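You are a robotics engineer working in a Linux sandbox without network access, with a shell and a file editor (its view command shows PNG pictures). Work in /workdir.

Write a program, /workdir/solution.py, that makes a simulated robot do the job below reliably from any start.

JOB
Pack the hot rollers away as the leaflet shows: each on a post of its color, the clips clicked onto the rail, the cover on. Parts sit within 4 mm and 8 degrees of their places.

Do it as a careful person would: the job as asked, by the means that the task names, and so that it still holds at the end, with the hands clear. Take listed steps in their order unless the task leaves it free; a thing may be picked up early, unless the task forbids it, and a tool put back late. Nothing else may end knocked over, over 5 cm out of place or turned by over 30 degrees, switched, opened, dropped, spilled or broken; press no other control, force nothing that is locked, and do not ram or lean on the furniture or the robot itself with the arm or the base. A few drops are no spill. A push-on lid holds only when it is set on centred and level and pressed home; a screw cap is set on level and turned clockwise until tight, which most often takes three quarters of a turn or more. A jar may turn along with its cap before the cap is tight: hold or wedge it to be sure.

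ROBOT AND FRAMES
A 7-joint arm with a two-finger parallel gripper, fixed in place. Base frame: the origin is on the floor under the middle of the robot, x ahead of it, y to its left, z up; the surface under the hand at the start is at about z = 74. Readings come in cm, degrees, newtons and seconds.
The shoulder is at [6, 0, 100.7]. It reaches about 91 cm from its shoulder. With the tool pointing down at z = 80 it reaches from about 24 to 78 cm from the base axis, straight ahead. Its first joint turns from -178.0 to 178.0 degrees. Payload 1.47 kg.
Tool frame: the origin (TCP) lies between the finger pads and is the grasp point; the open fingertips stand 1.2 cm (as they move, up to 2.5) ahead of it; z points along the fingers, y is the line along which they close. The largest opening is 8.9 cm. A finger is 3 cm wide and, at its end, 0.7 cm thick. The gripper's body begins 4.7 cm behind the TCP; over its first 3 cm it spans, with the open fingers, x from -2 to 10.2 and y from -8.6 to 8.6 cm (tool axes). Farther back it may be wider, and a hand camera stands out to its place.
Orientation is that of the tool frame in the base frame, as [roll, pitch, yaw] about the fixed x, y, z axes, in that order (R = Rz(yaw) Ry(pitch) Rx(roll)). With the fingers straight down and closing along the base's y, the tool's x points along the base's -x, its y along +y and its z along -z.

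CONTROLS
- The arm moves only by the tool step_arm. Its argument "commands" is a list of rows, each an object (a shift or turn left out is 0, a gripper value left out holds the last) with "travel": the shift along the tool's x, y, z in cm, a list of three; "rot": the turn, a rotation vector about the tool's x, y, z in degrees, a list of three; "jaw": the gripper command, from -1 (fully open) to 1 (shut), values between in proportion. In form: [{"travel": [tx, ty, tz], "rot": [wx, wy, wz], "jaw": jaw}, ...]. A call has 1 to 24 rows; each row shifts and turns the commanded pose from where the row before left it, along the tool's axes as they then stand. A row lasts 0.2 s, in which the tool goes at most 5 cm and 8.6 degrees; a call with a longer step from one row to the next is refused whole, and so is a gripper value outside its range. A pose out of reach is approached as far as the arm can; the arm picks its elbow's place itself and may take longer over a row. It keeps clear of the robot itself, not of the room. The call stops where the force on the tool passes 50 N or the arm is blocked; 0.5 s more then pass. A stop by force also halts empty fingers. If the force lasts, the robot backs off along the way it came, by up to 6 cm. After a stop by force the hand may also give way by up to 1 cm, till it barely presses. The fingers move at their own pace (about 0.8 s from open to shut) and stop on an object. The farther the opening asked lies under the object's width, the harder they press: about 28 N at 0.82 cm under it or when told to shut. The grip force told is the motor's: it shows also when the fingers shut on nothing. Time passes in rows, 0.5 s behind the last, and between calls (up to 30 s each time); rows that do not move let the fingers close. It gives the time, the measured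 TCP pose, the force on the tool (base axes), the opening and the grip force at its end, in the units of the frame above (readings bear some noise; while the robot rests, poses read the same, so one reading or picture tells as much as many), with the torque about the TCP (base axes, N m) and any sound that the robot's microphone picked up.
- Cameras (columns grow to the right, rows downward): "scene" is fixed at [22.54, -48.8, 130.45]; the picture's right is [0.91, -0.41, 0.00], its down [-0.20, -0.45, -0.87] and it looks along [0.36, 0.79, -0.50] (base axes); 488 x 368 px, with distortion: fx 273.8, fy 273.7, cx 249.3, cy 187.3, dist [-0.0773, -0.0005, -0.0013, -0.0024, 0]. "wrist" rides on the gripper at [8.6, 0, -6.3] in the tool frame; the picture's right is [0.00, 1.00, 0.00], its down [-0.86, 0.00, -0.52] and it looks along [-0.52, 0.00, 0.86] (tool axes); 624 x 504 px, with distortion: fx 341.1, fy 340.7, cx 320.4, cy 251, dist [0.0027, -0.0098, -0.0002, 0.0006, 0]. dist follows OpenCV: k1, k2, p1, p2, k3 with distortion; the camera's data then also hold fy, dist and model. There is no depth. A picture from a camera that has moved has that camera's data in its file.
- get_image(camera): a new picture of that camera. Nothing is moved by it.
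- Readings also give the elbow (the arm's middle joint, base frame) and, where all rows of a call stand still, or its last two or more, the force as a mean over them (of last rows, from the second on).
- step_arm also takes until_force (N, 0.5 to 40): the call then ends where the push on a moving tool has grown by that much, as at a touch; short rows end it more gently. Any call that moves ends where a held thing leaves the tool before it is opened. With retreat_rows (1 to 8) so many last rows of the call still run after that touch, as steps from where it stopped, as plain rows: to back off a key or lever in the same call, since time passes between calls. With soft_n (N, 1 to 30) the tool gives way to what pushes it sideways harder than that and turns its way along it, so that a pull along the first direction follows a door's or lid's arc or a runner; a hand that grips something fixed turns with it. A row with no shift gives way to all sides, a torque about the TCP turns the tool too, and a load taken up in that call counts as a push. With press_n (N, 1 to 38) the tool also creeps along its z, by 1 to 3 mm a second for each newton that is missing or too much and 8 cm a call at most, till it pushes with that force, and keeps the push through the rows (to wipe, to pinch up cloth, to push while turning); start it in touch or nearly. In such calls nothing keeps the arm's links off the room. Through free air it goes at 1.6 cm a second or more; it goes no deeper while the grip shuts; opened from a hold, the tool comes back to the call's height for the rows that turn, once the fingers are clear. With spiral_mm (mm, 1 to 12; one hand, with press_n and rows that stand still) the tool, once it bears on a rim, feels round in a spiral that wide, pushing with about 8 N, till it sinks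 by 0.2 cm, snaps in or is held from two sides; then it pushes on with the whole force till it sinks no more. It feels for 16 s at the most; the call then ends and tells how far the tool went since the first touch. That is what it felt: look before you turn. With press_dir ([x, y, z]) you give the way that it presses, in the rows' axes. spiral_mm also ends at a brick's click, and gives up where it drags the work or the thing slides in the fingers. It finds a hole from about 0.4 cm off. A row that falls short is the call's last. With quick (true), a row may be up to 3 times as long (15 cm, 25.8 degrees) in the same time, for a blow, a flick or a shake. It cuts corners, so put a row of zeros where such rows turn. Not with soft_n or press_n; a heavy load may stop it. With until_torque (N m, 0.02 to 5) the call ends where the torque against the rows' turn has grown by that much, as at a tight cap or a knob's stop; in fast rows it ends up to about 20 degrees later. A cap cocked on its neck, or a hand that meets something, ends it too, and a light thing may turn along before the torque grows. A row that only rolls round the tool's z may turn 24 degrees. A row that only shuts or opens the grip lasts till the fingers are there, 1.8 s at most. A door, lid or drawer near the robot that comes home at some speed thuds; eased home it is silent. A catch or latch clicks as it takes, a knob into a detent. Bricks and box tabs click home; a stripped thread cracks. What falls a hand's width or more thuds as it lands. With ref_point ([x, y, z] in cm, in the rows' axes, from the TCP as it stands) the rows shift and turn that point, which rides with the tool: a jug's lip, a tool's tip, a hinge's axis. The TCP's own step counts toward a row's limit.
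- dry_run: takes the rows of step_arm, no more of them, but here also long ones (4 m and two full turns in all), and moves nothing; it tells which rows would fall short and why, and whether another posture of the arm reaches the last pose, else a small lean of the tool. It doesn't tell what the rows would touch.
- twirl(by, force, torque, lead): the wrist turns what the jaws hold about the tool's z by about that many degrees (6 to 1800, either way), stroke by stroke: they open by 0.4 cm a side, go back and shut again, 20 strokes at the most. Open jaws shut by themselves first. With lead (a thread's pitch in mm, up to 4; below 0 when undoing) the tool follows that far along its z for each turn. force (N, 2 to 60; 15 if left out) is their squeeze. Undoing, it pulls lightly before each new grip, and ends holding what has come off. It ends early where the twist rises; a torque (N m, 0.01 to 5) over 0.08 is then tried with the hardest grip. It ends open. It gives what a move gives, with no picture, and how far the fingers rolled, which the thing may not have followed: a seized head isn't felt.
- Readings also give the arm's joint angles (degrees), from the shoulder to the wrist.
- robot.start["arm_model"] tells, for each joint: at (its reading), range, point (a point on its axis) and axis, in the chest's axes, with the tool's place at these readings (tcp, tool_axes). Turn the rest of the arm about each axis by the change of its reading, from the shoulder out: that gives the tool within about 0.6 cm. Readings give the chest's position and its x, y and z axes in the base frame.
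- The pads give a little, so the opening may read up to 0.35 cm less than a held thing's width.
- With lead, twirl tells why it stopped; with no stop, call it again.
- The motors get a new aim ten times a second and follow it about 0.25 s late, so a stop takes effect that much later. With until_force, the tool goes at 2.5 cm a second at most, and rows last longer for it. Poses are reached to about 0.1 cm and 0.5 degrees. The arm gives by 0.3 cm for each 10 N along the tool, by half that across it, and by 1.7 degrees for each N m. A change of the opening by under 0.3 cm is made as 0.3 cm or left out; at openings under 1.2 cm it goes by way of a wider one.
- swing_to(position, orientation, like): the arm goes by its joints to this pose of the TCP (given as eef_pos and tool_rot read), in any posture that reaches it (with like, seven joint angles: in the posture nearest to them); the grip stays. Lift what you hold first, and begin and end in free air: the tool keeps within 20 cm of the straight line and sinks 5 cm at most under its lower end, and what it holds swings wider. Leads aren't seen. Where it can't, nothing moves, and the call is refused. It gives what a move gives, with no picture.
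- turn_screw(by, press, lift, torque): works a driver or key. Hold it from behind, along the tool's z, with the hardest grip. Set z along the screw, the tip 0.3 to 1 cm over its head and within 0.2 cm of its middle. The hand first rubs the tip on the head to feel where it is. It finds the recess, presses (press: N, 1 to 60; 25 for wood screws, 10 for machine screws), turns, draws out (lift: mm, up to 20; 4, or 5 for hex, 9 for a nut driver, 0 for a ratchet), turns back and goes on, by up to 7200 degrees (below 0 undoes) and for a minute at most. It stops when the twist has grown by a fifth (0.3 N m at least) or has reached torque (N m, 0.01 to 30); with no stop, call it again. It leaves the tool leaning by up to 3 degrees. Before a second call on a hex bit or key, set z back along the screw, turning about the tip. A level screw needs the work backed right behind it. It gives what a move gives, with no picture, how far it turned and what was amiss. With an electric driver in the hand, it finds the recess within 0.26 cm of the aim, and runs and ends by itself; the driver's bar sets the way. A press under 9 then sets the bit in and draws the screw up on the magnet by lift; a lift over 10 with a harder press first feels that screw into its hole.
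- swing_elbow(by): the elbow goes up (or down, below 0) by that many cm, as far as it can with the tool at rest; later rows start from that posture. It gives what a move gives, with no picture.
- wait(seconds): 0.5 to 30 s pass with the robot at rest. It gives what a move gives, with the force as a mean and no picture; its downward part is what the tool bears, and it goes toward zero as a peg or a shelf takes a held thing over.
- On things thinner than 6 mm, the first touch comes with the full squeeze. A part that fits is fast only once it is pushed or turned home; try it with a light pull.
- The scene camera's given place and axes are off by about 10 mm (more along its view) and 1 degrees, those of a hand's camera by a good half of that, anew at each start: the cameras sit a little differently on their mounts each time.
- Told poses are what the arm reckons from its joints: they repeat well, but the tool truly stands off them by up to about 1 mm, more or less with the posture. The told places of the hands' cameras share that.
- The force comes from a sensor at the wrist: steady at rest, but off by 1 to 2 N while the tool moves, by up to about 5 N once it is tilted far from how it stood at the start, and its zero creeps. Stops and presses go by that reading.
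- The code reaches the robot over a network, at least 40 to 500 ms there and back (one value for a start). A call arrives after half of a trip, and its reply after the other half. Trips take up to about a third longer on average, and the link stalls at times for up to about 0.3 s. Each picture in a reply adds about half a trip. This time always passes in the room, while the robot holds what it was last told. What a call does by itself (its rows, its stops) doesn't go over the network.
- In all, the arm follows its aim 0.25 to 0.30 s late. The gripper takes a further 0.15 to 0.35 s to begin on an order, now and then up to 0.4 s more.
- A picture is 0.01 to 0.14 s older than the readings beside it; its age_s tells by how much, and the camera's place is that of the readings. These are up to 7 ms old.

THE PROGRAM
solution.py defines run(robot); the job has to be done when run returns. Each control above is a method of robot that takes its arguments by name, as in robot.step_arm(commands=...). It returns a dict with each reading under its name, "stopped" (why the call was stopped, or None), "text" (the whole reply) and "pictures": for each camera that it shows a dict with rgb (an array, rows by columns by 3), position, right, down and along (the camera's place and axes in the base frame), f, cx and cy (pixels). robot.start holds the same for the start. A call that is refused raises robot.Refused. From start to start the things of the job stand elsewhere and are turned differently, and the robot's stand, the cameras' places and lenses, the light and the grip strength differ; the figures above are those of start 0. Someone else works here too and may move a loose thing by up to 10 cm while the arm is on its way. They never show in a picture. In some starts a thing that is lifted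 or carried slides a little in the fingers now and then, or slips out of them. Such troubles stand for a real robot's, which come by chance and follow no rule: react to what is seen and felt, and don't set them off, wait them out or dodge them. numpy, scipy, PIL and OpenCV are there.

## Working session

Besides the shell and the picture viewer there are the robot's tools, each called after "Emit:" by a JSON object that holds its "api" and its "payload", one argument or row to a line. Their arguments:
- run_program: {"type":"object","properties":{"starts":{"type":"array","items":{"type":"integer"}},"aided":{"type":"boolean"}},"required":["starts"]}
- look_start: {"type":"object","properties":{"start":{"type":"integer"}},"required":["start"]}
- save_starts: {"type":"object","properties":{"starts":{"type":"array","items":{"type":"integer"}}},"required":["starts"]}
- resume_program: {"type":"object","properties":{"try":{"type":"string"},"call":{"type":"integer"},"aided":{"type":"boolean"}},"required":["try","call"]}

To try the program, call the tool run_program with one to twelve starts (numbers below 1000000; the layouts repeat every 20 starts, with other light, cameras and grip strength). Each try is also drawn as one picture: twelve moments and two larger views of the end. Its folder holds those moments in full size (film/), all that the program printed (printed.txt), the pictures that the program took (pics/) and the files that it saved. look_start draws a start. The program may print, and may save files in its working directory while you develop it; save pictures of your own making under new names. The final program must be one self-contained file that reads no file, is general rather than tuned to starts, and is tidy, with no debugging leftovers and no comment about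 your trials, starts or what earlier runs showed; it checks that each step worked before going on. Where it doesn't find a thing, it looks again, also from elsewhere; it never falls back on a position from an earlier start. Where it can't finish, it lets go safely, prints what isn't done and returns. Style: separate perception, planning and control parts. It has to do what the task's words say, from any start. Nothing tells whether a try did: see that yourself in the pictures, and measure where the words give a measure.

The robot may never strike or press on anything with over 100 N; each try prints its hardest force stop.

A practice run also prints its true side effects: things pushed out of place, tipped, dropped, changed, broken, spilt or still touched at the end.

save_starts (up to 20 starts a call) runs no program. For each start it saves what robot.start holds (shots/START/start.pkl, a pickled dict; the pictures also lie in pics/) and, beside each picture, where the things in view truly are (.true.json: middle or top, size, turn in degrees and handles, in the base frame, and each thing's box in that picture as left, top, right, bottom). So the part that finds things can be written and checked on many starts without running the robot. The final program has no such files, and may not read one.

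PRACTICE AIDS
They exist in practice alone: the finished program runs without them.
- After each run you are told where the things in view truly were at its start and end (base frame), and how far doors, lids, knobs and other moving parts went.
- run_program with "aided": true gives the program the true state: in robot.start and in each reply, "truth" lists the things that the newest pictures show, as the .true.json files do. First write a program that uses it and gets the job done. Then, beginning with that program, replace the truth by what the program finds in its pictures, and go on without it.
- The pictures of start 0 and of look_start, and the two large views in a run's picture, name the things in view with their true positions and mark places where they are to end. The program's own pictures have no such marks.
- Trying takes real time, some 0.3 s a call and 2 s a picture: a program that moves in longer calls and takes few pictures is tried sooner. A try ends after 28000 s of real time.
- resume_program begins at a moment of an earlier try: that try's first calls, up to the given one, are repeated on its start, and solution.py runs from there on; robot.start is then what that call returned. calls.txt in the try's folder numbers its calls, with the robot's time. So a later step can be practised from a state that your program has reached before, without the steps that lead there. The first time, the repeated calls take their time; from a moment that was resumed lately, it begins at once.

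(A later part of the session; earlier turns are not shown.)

```bash
cd /workdir; ls; ls dev dev/src; wc -l dev/src/*.py; cat dev/build.sh; ls runs | tail -12
```

```text
__pycache__
dev
mont.py
pics
runs
shots
solution.py
start0
truth.txt
v
dev:
__pycache__
ba0.py
build.sh
cal2.npy
cover_only.py
dbg.py
e1.py
e2.py
e3.py
e4.py
e5.py
e6.py
e7.py
lg.sh
lib.py
m1.py
m2.py
m3.py
meas.py
only_survey.py
src
sub.py
t_cal.py
t_cov.py
t_held.py
t_mc.py
t_mem.py
t_plan.py
t_scan.py
t_tr.py
t_why.py
xlib.py

dev/src:
10_base.py
20_product.py
30_perception.py
41_kin.py
42_plan.py
50_control.py
60_job.py
  205 dev/src/10_base.py
  272 dev/src/20_product.py
  530 dev/src/30_perception.py
   84 dev/src/41_kin.py
  317 dev/src/42_plan.py
   91 dev/src/50_control.py
  394 dev/src/60_job.py
 1893 total
#!/bin/bash
cd /workdir; cat dev/src/*.py "$@" > solution.py; python -m py_compile solution.py; wc -l solution.py
014_start47
014_start49
014_start51
014_start54
015_start42
015_start44
015_start50
015_start52
015_start55
015_start56
015_start67
015_start74
```

```bash
cd /workdir; cat dev/src/10_base.py dev/src/20_product.py
```

```text
"""Packs a hot roller set: rollers on their posts, clips on the rail, cover on top.

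Lengths are in cm, forces in newtons, angles in degrees unless a name says otherwise.
Sections: geometry, product data, perception, planning, control, and the job itself.
"""
import copy
import itertools
from dataclasses import dataclass, field, replace
from functools import lru_cache

import cv2
import numpy as np
from scipy import ndimage
from scipy.optimize import least_squares
from scipy.spatial import ConvexHull
from scipy.spatial.transform import Rotation


# ======================================================================================
# Geometry
# ======================================================================================

X, Y, Z = np.eye(3)


def unit(v):
    v = np.asarray(v, float)
    return v / (np.linalg.norm(v, axis=-1, keepdims=True) + 1e-12)


def turn(axis, degrees):
    """Rotation matrix about an axis."""
    return cv2.Rodrigues(unit(axis) * np.radians(degrees))[0]


def angle(a, b):
    """Angle between two directions."""
    return np.degrees(np.arccos(np.clip(unit(a) @ unit(b), -1, 1)))


def align(a, b):
    """The smallest rotation that takes direction a to direction b."""
    return turn(np.cross(a, b) + 1e-9 * np.cross(a, [0.6, 0.64, 0.48]), angle(a, b))


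def axes_from(z, x):
    """Rotation matrix with the given z axis and with its x axis as near to x as can be."""
    z = unit(z)
    x = unit(x - z * (z @ x))
    return np.column_stack([x, np.cross(z, x), z])


def heading(degrees):
    return np.array([np.cos(np.radians(degrees)), np.sin(np.radians(degrees)), 0.0])


def dome(count):
    """Directions spread evenly over the upper half of a sphere, from the top down."""
    height = 1 - np.arange(count) / count
    return np.array([np.sqrt(1 - h * h) * heading(137.508 * i) + h * Z for i, h in enumerate(height)])


def grid(*ranges):
    """All combinations of the given coordinates, as rows."""
    return np.stack(np.meshgrid(*ranges, indexing="ij"), -1).reshape(-1, len(ranges))


def batches(rows, size=1500):
    return [rows[i:i + size] for i in range(0, max(len(rows), 1), size)]


class Pose:
    """A rigid transform; `pose @ other` chains it, `pose(points)` applies it."""

    def __init__(self, R=np.eye(3), p=(0.0, 0.0, 0.0)):
        self.R, self.p = np.asarray(R, float), np.asarray(p, float)

    def __matmul__(self, other):
        return Pose(self.R @ other.R, self.R @ other.p + self.p)

    def __call__(self, points):
        return np.asarray(points, float) @ self.R.T + self.p

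    def local(self, points):
        return (np.asarray(points, float) - self.p) @ self.R

    def inverse(self):
        return Pose(self.R.T, -self.R.T @ self.p)

    def shifted(self, by):
        return Pose(self.R, self.p + by)

    def rotation_to(self, other):
        """Rotation vector, in this pose's own axes, that turns it into the other."""
        return Rotation.from_matrix(self.R.T @ other.R).as_rotvec(degrees=True)

    def gap_to(self, other):
        """Distance and angle to another pose."""
        return np.linalg.norm(other.p - self.p), np.linalg.norm(self.rotation_to(other))

    def toward(self, other, share):
        rotation = Rotation.from_rotvec(share * self.rotation_to(other), degrees=True)
        return Pose(self.R @ rotation.as_matrix(), self.p + share * (other.p - self.p))


def box(x, y, z):
    """Corners of a box given by its three ranges."""
    return grid(x, y, z).astype(float)


def prism(x, profile):
    """Corners of a (y, z) profile drawn out along x."""
    return np.array([[end, y, z] for end in x for y, z in profile], float)


def mirrored(*pieces):
    """The pieces together with their mirror images in y."""
    return [piece * [1, side, 1] for piece in pieces for side in (1, -1)]


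def drum(radius, z, centre=(0.0, 0.0), sides=32):
    """Corners of an upright prism that stands for a cylinder."""
    ring = np.array([heading(a)[:2] for a in np.arange(sides) * 360 / sides])
    return np.array([[*(radius * r + centre), height] for height in z for r in ring])


class Solid:
    """A union of convex pieces, with points sampled along its outer edges."""

    def __init__(self, pieces, spacing=0.25):
        self.pieces = pieces
        self.corners = np.vstack(pieces)
        self.low, self.high = self.corners.min(0), self.corners.max(0)
        hulls = [ConvexHull(piece) for piece in pieces]
        planes = [np.unique(hull.equations.round(6), axis=0) for hull in hulls]
        most = max(map(len, planes))
        self.planes = np.array([np.resize(p, (most, 4)) for p in planes])
        edges = np.array([e for hull in hulls for e in self._edges(hull, spacing)])
        point, _, one, other = edges.transpose(1, 0, 2)
        outer = np.ones(len(edges), bool)
        for a, b in ((one, other), (other, one)):
            into_face = unit(a * (a * b).sum(1, keepdims=True) - b)
            outer &= self.distance(point + 0.02 * a + 0.02 * into_face) > 0
        self.edge_point, self.edge_tangent, *self.edge_faces = edges[outer].transpose(1, 0, 2)
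        self.edge_sharp = (one * other).sum(1)[outer] < 0.75

    @staticmethod
    def _edges(hull, spacing):
        for i, neighbours in enumerate(hull.neighbors):
            for j in neighbours[neighbours > i]:
                one, other = hull.equations[i, :3], hull.equations[j, :3]
                if one @ other < 0.9999:
                    a, b = hull.points[np.intersect1d(hull.simplices[i], hull.simplices[j])]
                    count = max(1, round(np.linalg.norm(b - a) / spacing))
                    for share in (np.arange(count) + 0.5) / count:
                        yield a + share * (b - a), unit(b - a), one, other

    def _heights(self, points):
        flat = self.planes.reshape(-1, 4)
        return (points @ flat[:, :3].T + flat[:, 3]).reshape(len(points), *self.planes.shape[:2])

    def distance(self, points):
        """Signed distance of points from the surface (a lower bound beyond corners)."""
        return np.concatenate([self._heights(batch).max(2).min(1) for batch in batches(points)])

    def blocks(self, origin, ends):
        """Whether the solid cuts each segment from the origin to one of the ends."""
        start, cut = self._heights(origin[None]), []
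        for batch in batches(ends):
            rise = self._heights(batch) - start
            crossing = -start / np.where(np.abs(rise) < 1e-9, 1e-9, rise)
            enter = np.where(rise <= -1e-9, crossing, 0).max(2)
            leave = np.where(rise > -1e-9, crossing, 1).min(2)
            cut.append((np.maximum(enter, 0) < np.minimum(leave, 1)).any(1))
        return np.concatenate(cut)

    def edges_seen(self, eye, inner):
        """Edge samples in view of the eye: their numbers, which of them are on the outline,
        and the direction across each that points away from the solid."""
        one, other = (((eye - self.edge_point) * face).sum(1) > 0 for face in self.edge_faces)
        index = np.flatnonzero((one != other) | (inner & one & other & self.edge_sharp))
        point, out = self.edge_point[index], unit(sum(self.edge_faces)[index])
        across = unit(np.cross(self.edge_tangent[index], eye - point))
        across *= np.sign((across * out).sum(1, keepdims=True) + 1e-9)
        outline = (one != other)[index] & ~self.blocks(eye, 2 * (point + 0.08 * across) - eye)
        keep = (outline | inner) & ~self.blocks(eye, point + 0.02 * out)
        return index[keep], outline[keep], across[keep]

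    def filling(self, spacing):
        """Points spread through the inside."""
        points = grid(*(np.linspace(a, b, 2 * max(2, round((b - a) / spacing)) + 1)[1::2]
                        for a, b in zip(self.low, self.high)))
        return points[self.distance(points) < 0]

    def skin(self, spacing):
        """Points spread over the surface, for clearance tests."""
        points = [self.corners]
        for piece in self.pieces:
            for a, b, c in piece[ConvexHull(piece).simplices]:
                n = int(np.ceil(np.linalg.norm([b - a, c - a, c - b], axis=1).max() / spacing * 2))
                shares = grid(range(n + 1), range(n + 1)) / n
                points.append(a + shares[shares.sum(1) <= 1.001] @ [b - a, c - a])
        points = np.vstack(points)
        points = points[self.distance(points) > -0.02]
        return points[np.unique(np.floor(points / spacing + 0.5), axis=0, return_index=True)[1]]


# ======================================================================================
# Product data: the set, the bench and the hand
# ======================================================================================
# The heater's frame has its origin on the board under the heater's middle, x along the rail
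# and y toward the leaflet. The bench is described in the frame in which the heater is found.

BOARD_HEIGHT = 74.92
DECK = 3.6
RAIL_Y = -5.7
POSTS = {"purple roller": [(-1.2, 4.93), (-7.4, 4.93)],
         "teal roller": [(7.4, 4.9), (7.4, -0.5)],
         "pink roller": [(2.2, -0.66), (-2.8, -0.66), (-7.8, -0.66)]}
POST_RADIUS = {"purple roller": 0.97, "teal roller": 0.75, "pink roller": 0.5}
DISC_RADIUS = {"purple roller": 2.065, "teal roller": 1.705, "pink roller": 1.38}

RAIL = Solid([box((-10, 10), (RAIL_Y - 0.4, RAIL_Y + 0.4), (DECK, 5.8)),
              *(box((x - 0.35, x + 0.35), (RAIL_Y - 0.8, RAIL_Y + 0.8), (DECK, 4.95))
                for x in np.arange(-9.8, 10, 2.8))], spacing=5)
HEATER = Solid(
    [box((-11.6, 11.6), (-9.6, 9.6), (0, DECK - 0.1)), *RAIL.pieces,
     *mirrored(box((-11.3, 11.3), (8.98, 9.3), (DECK, 4.05))),
     *(box((x - 0.17, x + 0.17), (-9.3, 9.3), (DECK, 4.05)) for x in (-11.13, 11.13)),
     *(drum(POST_RADIUS[name] + 0.05, (DECK, 8.4), place, 10)
       for name, places in POSTS.items() for place in places)], spacing=5)
FLOOR = Solid([box((-62, 62), (-24, 48), (-8, -0.9)), box((-38.8, 38.8), (-20, 31.5), (-0.9, 0))],
              spacing=50)
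BACKDROP = Solid([prism((-21.2, 21.2), [(11.7, 0), (26.8, 26.8), (31.5, 26.8), (31.5, 0)]),
                  prism((-22.4, 22.4), [(14.8, 8), (26, 28), (31.5, 28), (31.5, 8)]),
                  box((-90, -62), (-120, 70), (-70, 90)), box((-90, 90), (48, 70), (-70, 90))],
                 spacing=50)
LOW_LAYER, HIGH_LAYER = (Solid([box((-62, 62), (-24, 48), (-8, top))], spacing=50) for top in (6.2, 10.5))


@dataclass
class Grip:
    """A way to hold a part: the tool's pose in the part's frame."""
    pose: Pose
    width: float
    cost: float
    seats: bool
    square: bool = True  # the pads lie flat on it, so its width and its place between them are known


@dataclass(eq=False)
class Kind:
    """A kind of part. In its own frame it stands as it does when packed."""
    name: str
    body: Solid            # the room it takes
    mark: Solid            # what the camera sees of it
    hue: tuple             # direction of its colour in (red - green, blue - green); None: dark
    attitudes: np.ndarray  # rotations among which its own is searched
    twins: list            # rotations that leave it as it is
    rests: tuple           # rotations in which it stands, and those in which it lies
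    grips: list
    seats: list            # its places, in the heater's frame
    hover: float           # height over a seat from which it goes straight down
    retries: list          # shifts in the heater's frame to try when it does not go in
    caught: float          # height over a seat below which the part is taken to have found it
    clicks: bool = False
    skin: np.ndarray = field(init=False)
    sketches: tuple = field(init=False, default=None)

    def __post_init__(self):
        self.skin = self.body.skin(max(0.6, (self.body.high - self.body.low).max() / 18))


def finger_reach(opening):
    """How far the fingertips stand ahead of the tool's origin; they swing on a linkage."""
    return np.sqrt(5.5 ** 2 - (opening / 2 - 0.9) ** 2) - 3.0


class Hand:
    """The gripper with its camera at a given opening, in the tool's frame."""

    PAD = 1.5  # half the width of a finger

    def __init__(self, opening):
        y, tip, pad = opening / 2, finger_reach(opening), self.PAD
        bulge = 5.5 + 0.35 * opening
        fingers = mirrored(box((-pad, pad), (y, y + 1.35), (tip - 3.9, tip)))
        links = mirrored(prism((-pad, pad), [(y, tip - 3.9), (y + 1.35, tip - 3.9), (bulge, -6.5),
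                                             (y + 3.2, tip - 5.7), (bulge, -9.5), (y, -9.5)]))
        rest = [np.vstack([box((-2.5, 2.5), (-4, 4), [-4.7]), box((-3.8, 3.8), (-5, 5), (-9, -15))]),
                box((-5.8, -3.3), (-3.5, 3.5), (-12, -6.8)), drum(4.3, (-27, -15), sides=10),
                np.array([[x, side, z] for side in (-2.3, 2.3) for x, z in
                          [(10.4, -5.0), (11.3, -7.4), (6.8, -7.2), (3, -11), (3, -15)]])]
        self.front = Solid(fingers + links, spacing=5)
        parts = [(Solid(pieces, spacing=5).skin(spacing), margin) for pieces, spacing, margin in
                 ((fingers, 0.6, 0.1), (links, 1.0, 0.1), (rest, 1.6, 0.6))]
        self.points = np.vstack([points for points, _ in parts])
        self.margins = np.concatenate([np.full(len(points), margin) for points, margin in parts])

    @staticmethod
    @lru_cache(maxsize=None)
    def _of_millimetres(millimetres):
        return Hand(millimetres / 10)

    @classmethod
    def at(cls, opening):
        return cls._of_millimetres(round(10 * min(max(opening, 0), 8.9)))


def grip_fan(side, width, leans, centre, depth, floors, seat_lean, cost=0.0, shorts=(0.0, 0.35)):
    """Grips that close along `side` and lean about it by the given angles.

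    The fingertips pass `depth` beyond the height `centre`, less one of the `shorts`, and keep
    their corners off the surfaces that the part may rest on: floors = (flank's, foot's).
    """
    flank = np.cross(side, Z)
    grips = []
    for lean, lying, short in itertools.product(leans, (False, True), shorts):
        sin, cos = np.sin(np.radians(lean)), np.cos(np.radians(lean))
        out, up = -depth * abs(sin), max(centre - depth * cos, floors[1] + Hand.PAD * abs(sin))
        if lying:
            if floors[0] is None or not 25 < abs(lean) < 155:
                continue
            out = max(out, floors[0] + Hand.PAD * abs(cos))
        back = sin * flank + cos * Z
        tip = out * np.sign(sin) * flank + up * Z
        pose = Pose(axes_from(-back, np.cross(back, side)),
                    tip + (finger_reach(width) + short) * back)
        grips.append(Grip(pose, width, cost + min(abs(lean), 45) / 30 + 0.2 * lying + 3 * short,
                          abs(lean) <= seat_lean))
    return grips


def both_ways(*angles):
    return sorted({sign * a for a in angles for sign in (1, -1)})


def ring(radius, count):
    return [radius * heading(a) for a in np.arange(count) * 360 / count]


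def roller(name, radius, hue):
    flange = np.vstack([drum(radius - 0.04, (2.74, 3.1)), drum(radius + 0.02, (2.82, 3.0))])
    body = Solid([drum(radius - 0.15, (-3.05, 3.05)), flange, flange * [1, 1, -1]], spacing=0.35)
    axes = [*dome(110), *ring(1, 36)[:18]]
    return Kind(name, body, body, hue, np.array([align(Z, axis) for axis in axes]),
                [turn(X, flip) @ turn(Z, a) for flip in (0, 180) for a in range(0, 360, 15)],
                ([np.eye(3), turn(X, 180)], [turn(Y, 90), turn(Y, -90)]),
                grip_fan(Y, 2 * radius - 0.12, both_ways(0, 15, 30, 40, 50, 60, 90), 1.7, 1.1,
                         (0.25 - radius, -2.8), seat_lean=40),
                [Pose(p=(*place, DECK + 3.1)) for place in POSTS[name]],
                hover=7.5, retries=ring(0.3, 5), caught=3.0)


def clip():
    jaw = [prism((-0.9, 0.9), [(0.68, -1.77), (1.02, -1.77), (1.12, -0.85), (0.6, -0.85),
                               (0.46, -1.5)]),
           prism((-0.9, 0.9), [(1.12, -0.85), (1.0, 0.03), (0.5, 0.03), (0.6, -0.85)])]
    wing = prism((-0.7, 0.7), [(0.25, 0.66), (0.68, 0.66), (1.0, 1.8), (0.75, 1.8)])
    body = Solid([box((-0.9, 0.9), (-1.0, 1.0), (0.03, 0.66)), *mirrored(*jaw, wing)], spacing=0.2)
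    axes = [*dome(75), *-dome(75), *ring(1, 30)]
    attitudes = [axes_from(axis, Z + 0.01 * X) @ turn(Z, a) for axis in axes for a in range(0, 180, 18)]
    leans = both_ways(0, 10, 20, 30, 35, 45, 55, 60, 75, 90, 105, 120, 135, 150, 165, 180)
    return Kind("clip", body, body, None, np.array(attitudes), [np.eye(3), turn(Z, 180)],
                ([np.eye(3)], [turn(axis, a) for axis in (X, Y) for a in (90, -90)]),
                grip_fan(Y, 2.2, leans, 0, 0.55, (-0.7, -1.55), seat_lean=20)
                + grip_fan(X, 1.8, leans, 0, 0.55, (-0.9, -1.55), seat_lean=-1, cost=0.3)
                + [grip for side, width in ((Y, 2.2), (X, 1.8)) for grip in grip_fan(
                    side, width, both_ways(90), 0, 0.55, (None, -1.55), -1, shorts=(0.6, 0.8, 1.0))],
                [Pose(p=(x, RAIL_Y, 5.8)) for x in np.linspace(-8.4, 8.4, 7)],
                hover=6.0, retries=[*ring(0.2, 2), *ring(0.4, 4)], caught=0.5, clicks=True)


def cover():
    """Its frame lies in the middle of the handle, the one part that is not clear."""
    half = np.array([3.4, 0.75, 1.25])
    handle = np.vstack([box(*np.outer(half - 0.3, (-1, 1))) + 0.3 * unit(d)
                        for d in grid(*[(-1, 0, 1)] * 3) if d.any()])
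    shell = box((-10.8, 10.8), (-8.8, 8.8), (-8.55, -1.25))
    leans = both_ways(0, 10, 20, 30, 40, 45, 50, 55)
    return Kind("cover", Solid([shell, box(*np.outer(half, (-1, 1)))], spacing=5), Solid([handle]),
                PURPLE.hue, np.array([turn(Z, a) for a in range(0, 180, 6)]),
                [np.eye(3), turn(Z, 180)], ([np.eye(3)], []),
                grip_fan(Y, 1.5, leans, 0, 1.0, (None, -0.95), seat_lean=45)
                + grip_fan(X, 6.8, leans, 0, 1.0, (None, -0.95), seat_lean=-1, cost=1.5),
                [Pose(p=(0, 0, DECK + 8.55))], hover=8.0, retries=[], caught=0.75)


PURPLE = roller("purple roller", 1.87, (0.42, 0.91))
TEAL = roller("teal roller", 1.52, (-1.0, -0.05))
PINK = roller("pink roller", 1.2, (0.92, 0.39))
CLIP = clip()
COVER = cover()
ROLLERS = [PURPLE, TEAL, PINK]
LEAFLET_ORDER = [*ROLLERS, CLIP, COVER]
DISCS = [(kind, Solid([drum(DISC_RADIUS[kind.name], (DECK - 0.01, DECK), place)
                       for place in POSTS[kind.name]], spacing=0.35)) for kind in ROLLERS]
DISC_CENTRES = np.array([(*place, DECK) for kind in ROLLERS for place in POSTS[kind.name]])


@dataclass(eq=False)
class Thing:
    kind: Kind
    pose: Pose
    setbacks: int = 0
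    moves: int = 0  # how often it has been set down
    misses: list = field(default_factory=list)  # tool poses at which taking it has failed


class Scene:
    """What is known of the bench: where the heater is, what is loose and what is packed."""

    def __init__(self, heater):
        self.bench = self.heater = heater
        self.loose = []
        self.packed = {}  # (kind, seat number) -> pose in the heater's frame
        self.surveyed = False

    def free_seats(self, kind):
        return [number for number in range(len(kind.seats)) if (kind, number) not in self.packed]

    def parts(self, without=None):
        """The kind and the pose of each part, packed or loose."""
        return [*((kind, self.heater @ pose) for (kind, _), pose in self.packed.items()),
                *((thing.kind, thing.pose) for thing in self.loose if thing is not without)]

    def solids(self, without=None):
        """Every obstacle, with its pose; the floor comes first."""
        return [(FLOOR, self.bench), (BACKDROP, self.bench), (HEATER, self.heater),
                *((kind.body, pose) for kind, pose in self.parts(without))]

    def has_room_for(self, kind, pose):
        """Whether a part at this pose has something under it and cuts into nothing."""
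        floor, backdrop, *others = self.solids()
        points, hollow = pose(kind.skin), kind is COVER
        return (all(np.linalg.norm(other.p - pose.p) > 1.4 for _, other in self.parts())
                and distance_to([floor, backdrop, *([] if hollow else others)], points).min() > -0.45
                and distance_to([floor, *others], points).min() < 0.6)

    def on_floor(self, kind, pose):
        """A measured pose, set on the floor if it dips into it or if a cover floats just over it."""
        gap = FLOOR.distance(self.bench.local(pose(kind.skin))).min()
        return pose.shifted(-gap * Z) if gap < (0.4 if kind is COVER else 0) else pose

    def airspace(self):
        """The obstacles, and the layer over the table in which unseen things may stand."""
        return [*self.solids(), (LOW_LAYER if self.surveyed else HIGH_LAYER, self.bench)]

    def screens(self, without=None):
        """Everything that may hide a part from the camera, with its pose."""
        return [(BACKDROP, self.bench), (HEATER, self.heater),
                *((kind.mark, pose) for kind, pose in self.parts(without))]


def distance_to(solids, points, limit=4.0):
    """Distance of each point from the nearest of the solids, up to the limit."""
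    distance = np.full(len(points), float(limit))
    for solid, pose in solids:
        low, high = (bound(pose(box(*zip(solid.low, solid.high))), axis=0) for bound in (np.min, np.max))
        near = np.flatnonzero(points[:, 2] < high[2] + limit)
        near = near[((points[near] > low - limit) & (points[near] < high + limit)).all(1)]
        if len(near):
            distance[near] = np.minimum(distance[near], solid.distance(pose.local(points[near])))
    return distance


def hidden_by(solids, eye, points):
    """Whether one of the solids stands between the eye and each point."""
    hidden = np.zeros(len(points), bool)
    rays = unit(points - eye)
    for solid, pose in solids:
        middle = pose((solid.low + solid.high) / 2) - eye
        miss = np.linalg.norm(np.cross(rays, middle), axis=1)
        near = np.flatnonzero(~hidden & (miss < np.linalg.norm(solid.high - solid.low) / 2))
        if len(near):
            hidden[near] = solid.blocks(pose.local(eye), pose.local(points[near]))
    return hidden
```

```bash
cd /workdir; cat dev/src/41_kin.py dev/src/42_plan.py dev/src/50_control.py
```

```text
# ======================================================================================
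# Planning
# ======================================================================================

class Kinematics:
    """The arm's joints, worked out with the elbow kept straight up."""

    FREE = [0, 1, 3, 4, 5, 6]

    def __init__(self, start):
        model = start["arm_model"]
        chest = Pose(np.transpose(start["chest axes"]), start["chest position"])
        self.zero = np.array(model["at"], float)
        self.limits = np.array(model["range"], float)
        self.axes = unit(np.array(model["axis"]) @ chest.R.T)
        self.points = chest(model["point"])
        u, _, v = np.linalg.svd(np.transpose(model["tool_axes"]))
        self.tool = chest @ Pose(u @ v, model["tcp"])
        self.shoulder = self.points[0]

    def _chain(self, joints):
        """Tool rotations and positions, joint axes and joint points for rows of angles."""
        R, p = np.tile(np.eye(3), (len(joints), 1, 1)), np.zeros((len(joints), 3))
        axes, points = [], []
        for axis, point, q in zip(self.axes, self.points, np.radians(joints - self.zero).T):
            axes.append(R @ axis)
            points.append(R @ point + p)
            K = np.cross(np.eye(3), axis)
            R = R @ (np.eye(3) + np.sin(q)[:, None, None] * K
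                     + (1 - np.cos(q))[:, None, None] * (K @ K))
            p = points[-1] - R @ point
        return R @ self.tool.R, R @ self.tool.p + p, np.stack(axes, 1), np.stack(points, 1)

    def poses(self, joints):
        R, p, _, _ = self._chain(np.atleast_2d(joints))
        return [Pose(*pair) for pair in zip(R, p)]

    def forearm(self, joints):
        """Points along the wrist and the near half of the forearm."""
        points = self._chain(np.atleast_2d(joints))[3]
        elbow, wrist, flange = points[:, 3], points[:, 5], points[:, 6]
        return np.stack([wrist, (wrist + flange) / 2, 0.8 * wrist + 0.2 * elbow,
                         0.6 * wrist + 0.4 * elbow], 1)

    def _guess(self, R, p):
        """Joint angles that come near each pose, from the arm's plane alone."""
        wrist = p - 24.7 * R[:, :, 2] - self.shoulder
        joints = np.zeros((len(p), 7))
        joints[:, 0] = np.degrees(np.arctan2(wrist[:, 1], wrist[:, 0]))
        reach = np.linalg.norm(wrist[:, :2], axis=1)
        joints[:, 1] = np.interp(reach, [25, 45, 65, 72], [-20, 10, 50, 70])
        joints[:, 3] = np.interp(reach, [25, 45, 65, 72], [155, 120, 65, 35])
        axes = self._chain(joints)[2]
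        along, hinge, tool_z = axes[:, 4], axes[:, 5], R[:, :, 2]
        wanted = unit(np.cross(along, tool_z))
        joints[:, 4] = np.degrees(np.arctan2((np.cross(hinge, wanted) * along).sum(1),
                                             (hinge * wanted).sum(1)))
        joints[:, 5] = np.degrees(np.arccos(np.clip((along * tool_z).sum(1), -1, 1)))
        near = self._chain(joints)[0]
        joints[:, 6] = np.degrees(np.arctan2((R[:, :, 0] * near[:, :, 1]).sum(1),
                                             (R[:, :, 0] * near[:, :, 0]).sum(1)))
        return joints

    def solve(self, poses, seeds=None):
        """Joint angles for each pose, and whether the arm holds that pose comfortably."""
        R, p = np.array([pose.R for pose in poses]), np.array([pose.p for pose in poses])
        joints = self._guess(R, p) if seeds is None else np.array(seeds, float)
        for _ in range(25):
            now_R, now_p, axes, points = self._chain(joints)
            spin = Rotation.from_matrix(R @ now_R.transpose(0, 2, 1)).as_rotvec()
            error = np.hstack([p - now_p, 25 * spin])
            if np.abs(error).max() < 0.01:
                break
            J = np.concatenate([np.cross(axes, now_p[:, None] - points), 25 * axes], 2)[:, self.FREE]
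            step = np.linalg.solve(J @ J.transpose(0, 2, 1) + np.eye(6), J @ error[:, :, None])[:, :, 0]
            largest = np.abs(step).max(1, keepdims=True)
            joints[:, self.FREE] += np.degrees(step * np.minimum(1, 0.4 / (largest + 1e-9)))
        if seeds is None:
            joints[:, 6] = (joints[:, 6] + 180) % 360 - 180
        room = np.minimum(joints - self.limits[:, 0], self.limits[:, 1] - joints).min(1)
        good = (np.abs(error).max(1) < 0.05) & (room > 6) & (joints[:, 3] > 20)
        return joints, good & (joints[:, 5] > 8) & (np.abs(joints[:, 4]) < 125)


@dataclass
class Stop:
    """A tool pose with the joint angles that reach it."""
    pose: Pose
    joints: np.ndarray


@dataclass
class Load:
    """A part in the hand; `hold` is its pose in the tool's frame."""
    kind: Kind
    grip: Grip
    hold: Pose
    moves: int = 0


@dataclass
class Pick:
    grip: Grip
    offset: Pose  # the tool's pose in the part's frame
    hover: Stop
    opening: float
    cost: float


@dataclass
class Place:
    pose: Pose    # where the part goes
    seat: int     # number of the seat, or None for a spot on the board
    hover: Stop
    cost: float


SEAT, STAND, LAY = range(3)
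LIFT = 7.5          # height of the hand's straight way down to a loose part, and up again
RELEASE_PLAY = 0.6  # how much wider than a part the fingers open to let it go
STEEPEST = 61       # the tool's greatest tilt
MAKESHIFT_PITCHES = both_ways(0, 15, 30, 45)


def tilt_of(pose):
    return np.degrees(np.arccos(np.clip(-pose.R[2, 2], -1, 1)))


def over(pose, height):
    """The pose drawn back by a height, as steeply as can be without brushing along a pad."""
    side = pose.R[:, 1]
    return pose.shifted(height * unit(Z - side[2] * side))


def effort(joints, start):
    """A cost for the way from one set of joint angles to others."""
    return np.abs(joints - start) @ [1, 1, 0.3, 1, 0.7, 0.7, 0.3] / 100


def makeshift_grips(kind, pose):
    """Grips from above for a part that lies too awkwardly for the usual ones."""
    length = pose.R[:, 2 if abs(pose.R[2, 2]) < 0.8 else 0]
    for yaw, roll, pitch in grid((0, 90, 180, 270), both_ways(0, 12, 24), MAKESHIFT_PITCHES):
        R = axes_from(-Z, length) @ turn(Z, yaw) @ turn(X, roll) @ turn(Y, pitch)
        span = kind.mark.corners @ pose.R.T @ R[:, 1]
        width = np.ptp(span)
        for aside, depth in grid(both_ways(0, 0.9), (0.6, 0.3, 0, -0.3)):
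            tool = Pose(R, pose.p + R @ [aside, span.min() + width / 2, depth - finger_reach(width)])
            yield Grip(pose.inverse() @ tool, width, width / 2 + abs(aside) - 3 * depth + 2, False, square=False)


def settled(kind, pose, floor):
    """The pose into which a part falls when it is let go on a level floor."""
    ups = [rest[2] for rests in kind.rests for rest in rests]
    if kind in ROLLERS:
        ups.append(unit(pose.R[2] * [1, 1, 0] + 1e-6 * X))
    R = align(pose.R @ max(ups, key=pose.R[2].dot), Z) @ pose.R
    return Pose(R, (*pose.p[:2], floor - (kind.body.corners @ R[2]).min()))


class Planner:
    """Chooses views, grips, places and the ways between them so that nothing is touched."""

    def __init__(self, kinematics, scene):
        self.kinematics, self.scene = kinematics, scene
        self.shunned = []  # stops that the arm has just failed to get to

    # ---- clearance ----

    @staticmethod
    def slack(poses, opening, solids, load=None, thin=1):
        """Room to spare round the hand and its load at each pose, up to about 2 cm."""
        hand = Hand.at(opening)
        points, margins = hand.points[::thin], hand.margins[::thin]
        if load:
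            points = np.vstack([points, load.hold(load.kind.skin)])
            margins = np.concatenate([margins, np.full(len(load.kind.skin), 0.1)])
        distance = distance_to(solids, np.vstack([pose(points) for pose in poses]), 2.6)
        return (distance.reshape(len(poses), -1) - margins).min(1)

    def arm_clear(self, joints):
        points = self.kinematics.forearm(joints).reshape(-1, 3)
        return distance_to(self.scene.solids()[:3], points, 9).min() > 8

    def fit_for_arm(self, stop):
        return self.arm_clear(stop.joints) and all(np.abs(stop.joints - other.joints).max() > 10
                                                   for other in self.shunned)

    def column_clear(self, pose, height, opening, solids, load=None):
        """Whether the hand can come straight down to a pose."""
        above = [over(pose, share * height) for share in (0.15, 0.35, 0.65, 1)]
        return all(self.slack(poses, opening, solids, load).min() > 0 for poses in ([pose], above))

    def columns_in_reach(self, poses, height):
        """For each pose that can be reached straight from above: its number and the stop there."""
        numbers = [i for i, pose in enumerate(poses) if tilt_of(pose) < STEEPEST]
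        if not numbers:
            return []
        low, good = self.kinematics.solve([poses[i].shifted(-0.5 * Z) for i in numbers])
        hovers = [over(poses[i], height) for i in numbers]
        high, still_good = self.kinematics.solve(hovers, low)
        good &= still_good & (np.abs(high - low).max(1) < 50)
        return [(numbers[i], Stop(hovers[i], high[i])) for i in np.flatnonzero(good)]

    def strain(self, stop):
        """A cost for postures near the end of the arm's reach or with the wrist straight."""
        return (max(0, 40 - stop.joints[3]) + max(0, 25 - stop.joints[5])) / 25

    # ---- ways ----

    def route(self, start, end, opening, load):
        """Stops between which the arm can swing freely, ending at `end`; None if there are none."""
        solids = self.scene.airspace()
        at_ends = self.slack([start.pose, end.pose], opening, solids, load, thin=2)

        def leg_clear(a, b):
            count = int(np.abs(b.joints - a.joints) @ [1, 1, 1, 0.8, 0.4, 0.4, 0.25] / 2) + 3
            joints = np.linspace(a.joints, b.joints, count)
            poses = self.kinematics.poses(joints)
            needed = np.full(count, 1.2)
            for stop, slack in zip((start, end), at_ends):
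                away = np.array([np.linalg.norm(pose.p - stop.pose.p) for pose in poses])
                needed = np.minimum(needed, slack - 0.15 + 0.2 * away)
            return self.arm_clear(joints) and (self.slack(poses, opening, solids, load, thin=2) > needed).all()

        def raised(stop, height):
            if height == 0:
                return stop
            inward = unit((self.kinematics.shoulder - stop.pose.p) * [1, 1, 0])
            for pull in (0, 0.4, 1.0):
                pose = stop.pose.shifted(height * (Z + pull * inward))
                joints, good = self.kinematics.solve([pose], [stop.joints * [1, 1, 0, 1, 1, 1, 1]])
                if good[0] and leg_clear(stop, Stop(pose, joints[0])):
                    return Stop(pose, joints[0])

        heights = (0, 4, 10, 20)
        up, down = (lru_cache(None)(lambda height, stop=stop: raised(stop, height)) for stop in (start, end))
        for first, last in sorted(itertools.product(heights, heights), key=sum):
            a, b = up(first), down(last)
            if a and b and leg_clear(a, b):
                return [stop for stop, used in ((a, first), (b, last)) if used] + [end]

    def hops(self, start, end):
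        """A swing cut into parts so short that the arm takes each of them directly."""
        count = int(np.max(np.abs(end.joints - start.joints) / [55, 40, 60, 50, 50, 45, 175])) + 1
        joints = np.linspace(start.joints, end.joints, count + 1)[1:-1]
        return [*map(Stop, self.kinematics.poses(joints) if count > 1 else [], joints), end]

    def lookout(self, bearing, joints):
        """A drawn-in pose, high over the table, from which the camera looks out along a bearing."""
        position = self.kinematics.shoulder * [1, 1, 0] + 29 * heading(bearing) + (BOARD_HEIGHT + 36) * Z
        poses = [Pose(axes_from(-Z, heading(bearing + side)), position) for side in (165, -165)]
        stops = map(Stop, poses, self.kinematics.solve(poses)[0])
        return min(stops, key=lambda stop: effort(stop.joints, joints))

    def views(self, target, distance, camera, earlier, joints, opening, load=None, facing=None):
        """Stops from which the camera sees the target, best first, unlike the earlier views."""
        sides = [Z] + [np.cos(np.radians(tilt)) * Z + np.sin(np.radians(tilt)) * heading(a)
                       for tilt in (20, 32, 45) for a in range(0, 360, 30)]
        rolls = np.arange(0, 360, 30) if facing is None else facing + np.array([-25, 0, 25])
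        probes = target + np.array([0.8 * Z, *ring(1.5, 4)]) + 0.3 * Z
        screens = [(solid, pose) for solid, pose in self.scene.screens()
                   if np.linalg.norm(pose.p - target) > 0.5 or solid is HEATER]
        poses, costs = [], []
        for side in sides:
            eye = target + distance * side
            cost = (4 * hidden_by(screens, eye, probes).mean() + abs(angle(side, Z) - 27) / 40
                    + sum(max(0, 42 - angle(side, picture.camera.p - target)) for picture in earlier) / 12)
            for roll in rolls:
                pose = Pose(axes_from(-side, heading(roll)) @ turn(X, -8), eye) @ camera.inverse()
                if tilt_of(pose) < 52:
                    poses.append(pose)
                    costs.append(cost + tilt_of(pose) / 100)
        solved, good = self.kinematics.solve(poses)
        costs = np.array(costs) + 0.6 * effort(solved, joints)
        for i in sorted(np.flatnonzero(good), key=costs.__getitem__):
            stop = Stop(poses[i], solved[i])
            if self.slack([stop.pose], opening, self.scene.airspace(), load, thin=2)[0] > 1.5 \
                    and self.fit_for_arm(stop):
                yield stop

    # ---- taking and placing ----

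    def transfer(self, thing, joints, aims=(SEAT, STAND, LAY)):
        """The best way to take a thing so that it can then be brought to the earliest of the aims."""
        kind = thing.kind
        usual = [(grip, Pose(twin) @ grip.pose) for grip in kind.grips for twin in kind.twins]
        plan = self._best_transfer(thing, usual, joints, aims)
        if plan is None and LAY in aims and kind is not COVER:
            makeshift = [(grip, grip.pose) for grip in makeshift_grips(kind, thing.pose)]
            plan = self._best_transfer(thing, makeshift, joints, (LAY,))
        return plan

    def _best_transfer(self, thing, offsets, joints, aims):
        kind = thing.kind
        poses = [thing.pose @ offset for _, offset in offsets]
        options = {}
        for i, hover in self.columns_in_reach(poses, LIFT):
            grip, offset = offsets[i]
            cost = (grip.cost + tilt_of(poses[i]) / 60 + self.strain(hover) + 0.3 * effort(hover.joints, joints)
                    + 2 * sum(miss.gap_to(poses[i])[1] < 25 for miss in thing.misses))
            options.setdefault(id(grip), []).append(Pick(grip, offset, hover, 0, cost))
        options = sorted((sorted(picks, key=lambda pick: pick.cost) for picks in options.values()),
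                         key=lambda picks: picks[0].cost)
        clear_pick = lru_cache(None)(lambda number: self._first_clear(thing, options[number]))
        for aim in aims:
            best, least = None, np.inf
            for number, picks in enumerate(options):
                grip = picks[0].grip
                if picks[0].cost + 0.3 > least:
                    break
                load = Load(kind, grip, grip.pose.inverse())
                if not self._attitudes(load, aim) or not (pick := clear_pick(number)):
                    continue
                place = self.place(load, aim, pick.hover.joints, thing)
                if place and pick.cost + place.cost < least:
                    best, least = pick, pick.cost + place.cost
                    if aim != SEAT:
                        break
            if best:
                return best, aim

    def _first_clear(self, thing, picks):
        others = self.scene.solids(without=thing)
        for play, penalty in ((2.0, 0), (1.4, 0.2), (0.9, 0.5), (0.6, 0.9)):
            for pick in picks:
                pose, opening = thing.pose @ pick.offset, min(pick.grip.width + play, 8.9)
                if self.slack([pose], pick.grip.width, others[:1])[0] > 0 \
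                        and self.column_clear(pose, LIFT, opening, [*others, (thing.kind.body, thing.pose)]) \
                        and self.fit_for_arm(pick.hover):
                    return Pick(pick.grip, pick.offset, pick.hover, opening, pick.cost + penalty)

    @staticmethod
    def _attitudes(load, aim):
        """The rotations of a held part that serve an aim and leave the tool pointing down."""
        kind = load.kind
        if not load.grip.square:
            return [turn(X, 180) @ turn(Y, pitch) @ load.hold.R for pitch in MAKESHIFT_PITCHES if aim == LAY]
        if aim == SEAT:
            attitudes = kind.twins if load.grip.seats else []
        else:
            attitudes = list(kind.rests[aim == LAY])
        if aim == STAND and kind is not COVER:
            # Let go while it leans a little, a part settles on its foot.
            ways = [(rest, rest @ load.hold.R[2]) for rest in attitudes]
            attitudes += [turn(np.cross(way, -Z), 9) @ rest for rest, way in ways if angle(way, -Z) > 25]
        return [R for R in attitudes if angle(R @ load.hold.R[2], -Z) < STEEPEST]

    def free_spots(self, kind, without):
        """Roomy places on the board within easy reach, with a cost for each."""
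        size = np.abs(kind.body.corners[:, :2]).max()
        inset = 3 + size / 2
        spots = self.scene.bench(grid(np.arange(inset - 38.8, 38.8 - inset, 2), np.arange(inset - 20, 14, 2), [0]))
        room = distance_to(self.scene.solids(without)[1:], spots + Z, size + 9) - size
        reach = np.linalg.norm((spots - self.kinematics.shoulder)[:, :2], axis=1)
        costs = ((9 - room) / 5 + (np.abs(reach - 49) / 17) ** 2
                 + np.linalg.norm(spots - self.scene.heater.p, axis=1) / 60)
        chosen = []
        for i in sorted(np.flatnonzero(room > 1), key=costs.__getitem__):
            if len(chosen) < 6 and all(np.linalg.norm(spots[i] - spot) > 6 for spot, _ in chosen):
                chosen.append((spots[i], costs[i]))
        return chosen

    def place(self, load, aim, joints, without=None):
        """The best place for a load: a free seat, or a spot to stand or lay it on."""
        kind, scene = load.kind, self.scene
        attitudes = self._attitudes(load, aim)
        if aim == SEAT:
            goals = [(scene.heater @ kind.seats[seat] @ Pose(R), seat, 0.02 * seat)
                     for seat in scene.free_seats(kind) for R in attitudes]
        else:
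            goals = [(Pose(turn(Z, yaw) @ R, spot - (kind.body.corners @ R[2]).min() * Z), None,
                      cost + 3 * (1 - np.abs(R[2]).max()) ** 0.5)
                     for spot, cost in self.free_spots(kind, without)
                     for R in attitudes for yaw in range(0, 360, 20)]
        height = kind.hover if aim == SEAT else LIFT
        tools = [pose @ load.hold.inverse() for pose, _, _ in goals]
        places = [Place(goals[i][0], goals[i][1], hover, goals[i][2] + tilt_of(tools[i]) / 60
                        + self.strain(hover) + 0.3 * effort(hover.joints, joints))
                  for i, hover in self.columns_in_reach(tools, height)]
        solids = scene.solids(without)
        tried = 0
        for place in sorted(places, key=lambda place: place.cost)[:150]:
            tool = place.pose @ load.hold.inverse()
            if not (self.column_clear(tool, height, load.grip.width + RELEASE_PLAY, solids)
                    and self.fit_for_arm(place.hover)):
                continue
            if aim != SEAT and distance_to(solids[1:], place.pose(kind.skin)).min() < 1:
                continue
            tried += 1
            laid = Thing(kind, settled(kind, place.pose, scene.bench.p[2]))
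            if aim == SEAT or tried > 8 or self._leads_on(laid, range(aim), place.hover.joints, without):
                return place

    def _leads_on(self, thing, aims, joints, without):
        """Whether a thing that is set down so could be brought from there to one of the aims."""
        scene = copy.copy(self.scene)
        scene.loose = [other for other in scene.loose if other is not without] + [thing]
        return Planner(self.kinematics, scene).transfer(thing, joints, aims) is not None


# ======================================================================================
# Control
# ======================================================================================

class Mishap(Exception):
    """A step did not work; the job may go on after another look."""


class NoWay(Mishap):
    """The robot has refused a swing, as it does close to its own body and its camera mast."""


class Arm:
    """Moves the arm and the fingers, and keeps the latest readings."""

    def __init__(self, robot):
        self.robot = robot
        self.sounds = ""
        self._read(robot.start)

    def _read(self, reply):
        rotation = Rotation.from_euler("xyz", reply["tool_rot"], degrees=True)
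        self.pose = Pose(rotation.as_matrix(), reply["eef_pos"])
        self.joints = np.array(reply["joint angles"], float)
        self.opening, self.clock = reply["width"], reply["clock"]
        self.sounds += str(reply.get("heard") or "")
        return not reply.get("stopped") and not any("out of reach" in key for key in reply)

    def _step(self, rows, **options):
        try:
            return self._read(self.robot.step_arm(commands=rows, **options))
        except self.robot.Refused as refusal:
            raise Mishap(f"a move was refused: {refusal}") from refusal

    @property
    def stop(self):
        return Stop(self.pose, self.joints)

    def swing(self, stop):
        """Goes to a stop by the joints. False if something ends the move early."""
        angles = Rotation.from_matrix(stop.pose.R).as_euler("xyz", degrees=True)
        try:
            return self._read(self.robot.swing_to(position=stop.pose.p.tolist(), orientation=angles.tolist(),
                                                  like=stop.joints.tolist()))
        except self.robot.Refused as refusal:
            raise NoWay(f"a swing was refused: {refusal}") from refusal

    def trace(self, poses, force=None):
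        """Goes through the poses, one a row. False if a touch or anything else ends it."""
        rows = [{"travel": a.local(b.p).tolist(), "rot": a.rotation_to(b).tolist()}
                for a, b in zip([self.pose, *poses], poses)]
        guard = {"until_force": force} if force else {}
        return all(self._step(batch, **guard) for batch in batches(rows, 24))

    def slide(self, target, step=3.0, force=None):
        """Goes in a straight line, `step` cm a row."""
        distance, degrees = self.pose.gap_to(target)
        count = int(max(distance / step, degrees / 6)) + 1
        return self.trace([self.pose.toward(target, (i + 1) / count) for i in range(count)], force)

    def jiggle(self, middle, radius):
        """Circles twice round a pose, so that a load which bears lightly on a rim drops inside it."""
        self.trace([middle.shifted(radius * min(i / 8, (24 - i) / 3, 1) * heading(34 * i)) for i in range(1, 25)],
                   force=15)

    def rise(self, height):
        return self.slide(self.pose.shifted(height * Z), step=1.5)

    def lower(self, target, force, beyond):
        """Goes down to a pose and up to `beyond` past it, slowly at the end, till it touches.

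        Gives the height over the pose at which it came to rest.
        """
        if self.pose.p[2] < target.p[2] + 0.8 or self.slide(target.shifted(0.6 * Z), 0.35, force):
            self.slide(target.shifted(-beyond * Z), 0.1, force)
        return self.pose.p[2] - target.p[2]

    def open_to(self, opening):
        if abs(opening - self.opening) > 0.15:
            self._step([{"jaw": max(-1.0, 1 - 2 * float(opening) / 8.9)}])

    def close(self):
        self._step([{"jaw": 1.0}])

    def heard_snap(self):
        return "snap" in self.sounds or "click" in self.sounds

    def shoot(self, camera):
        return self.robot.get_image(camera=camera)["pictures"][camera]
```

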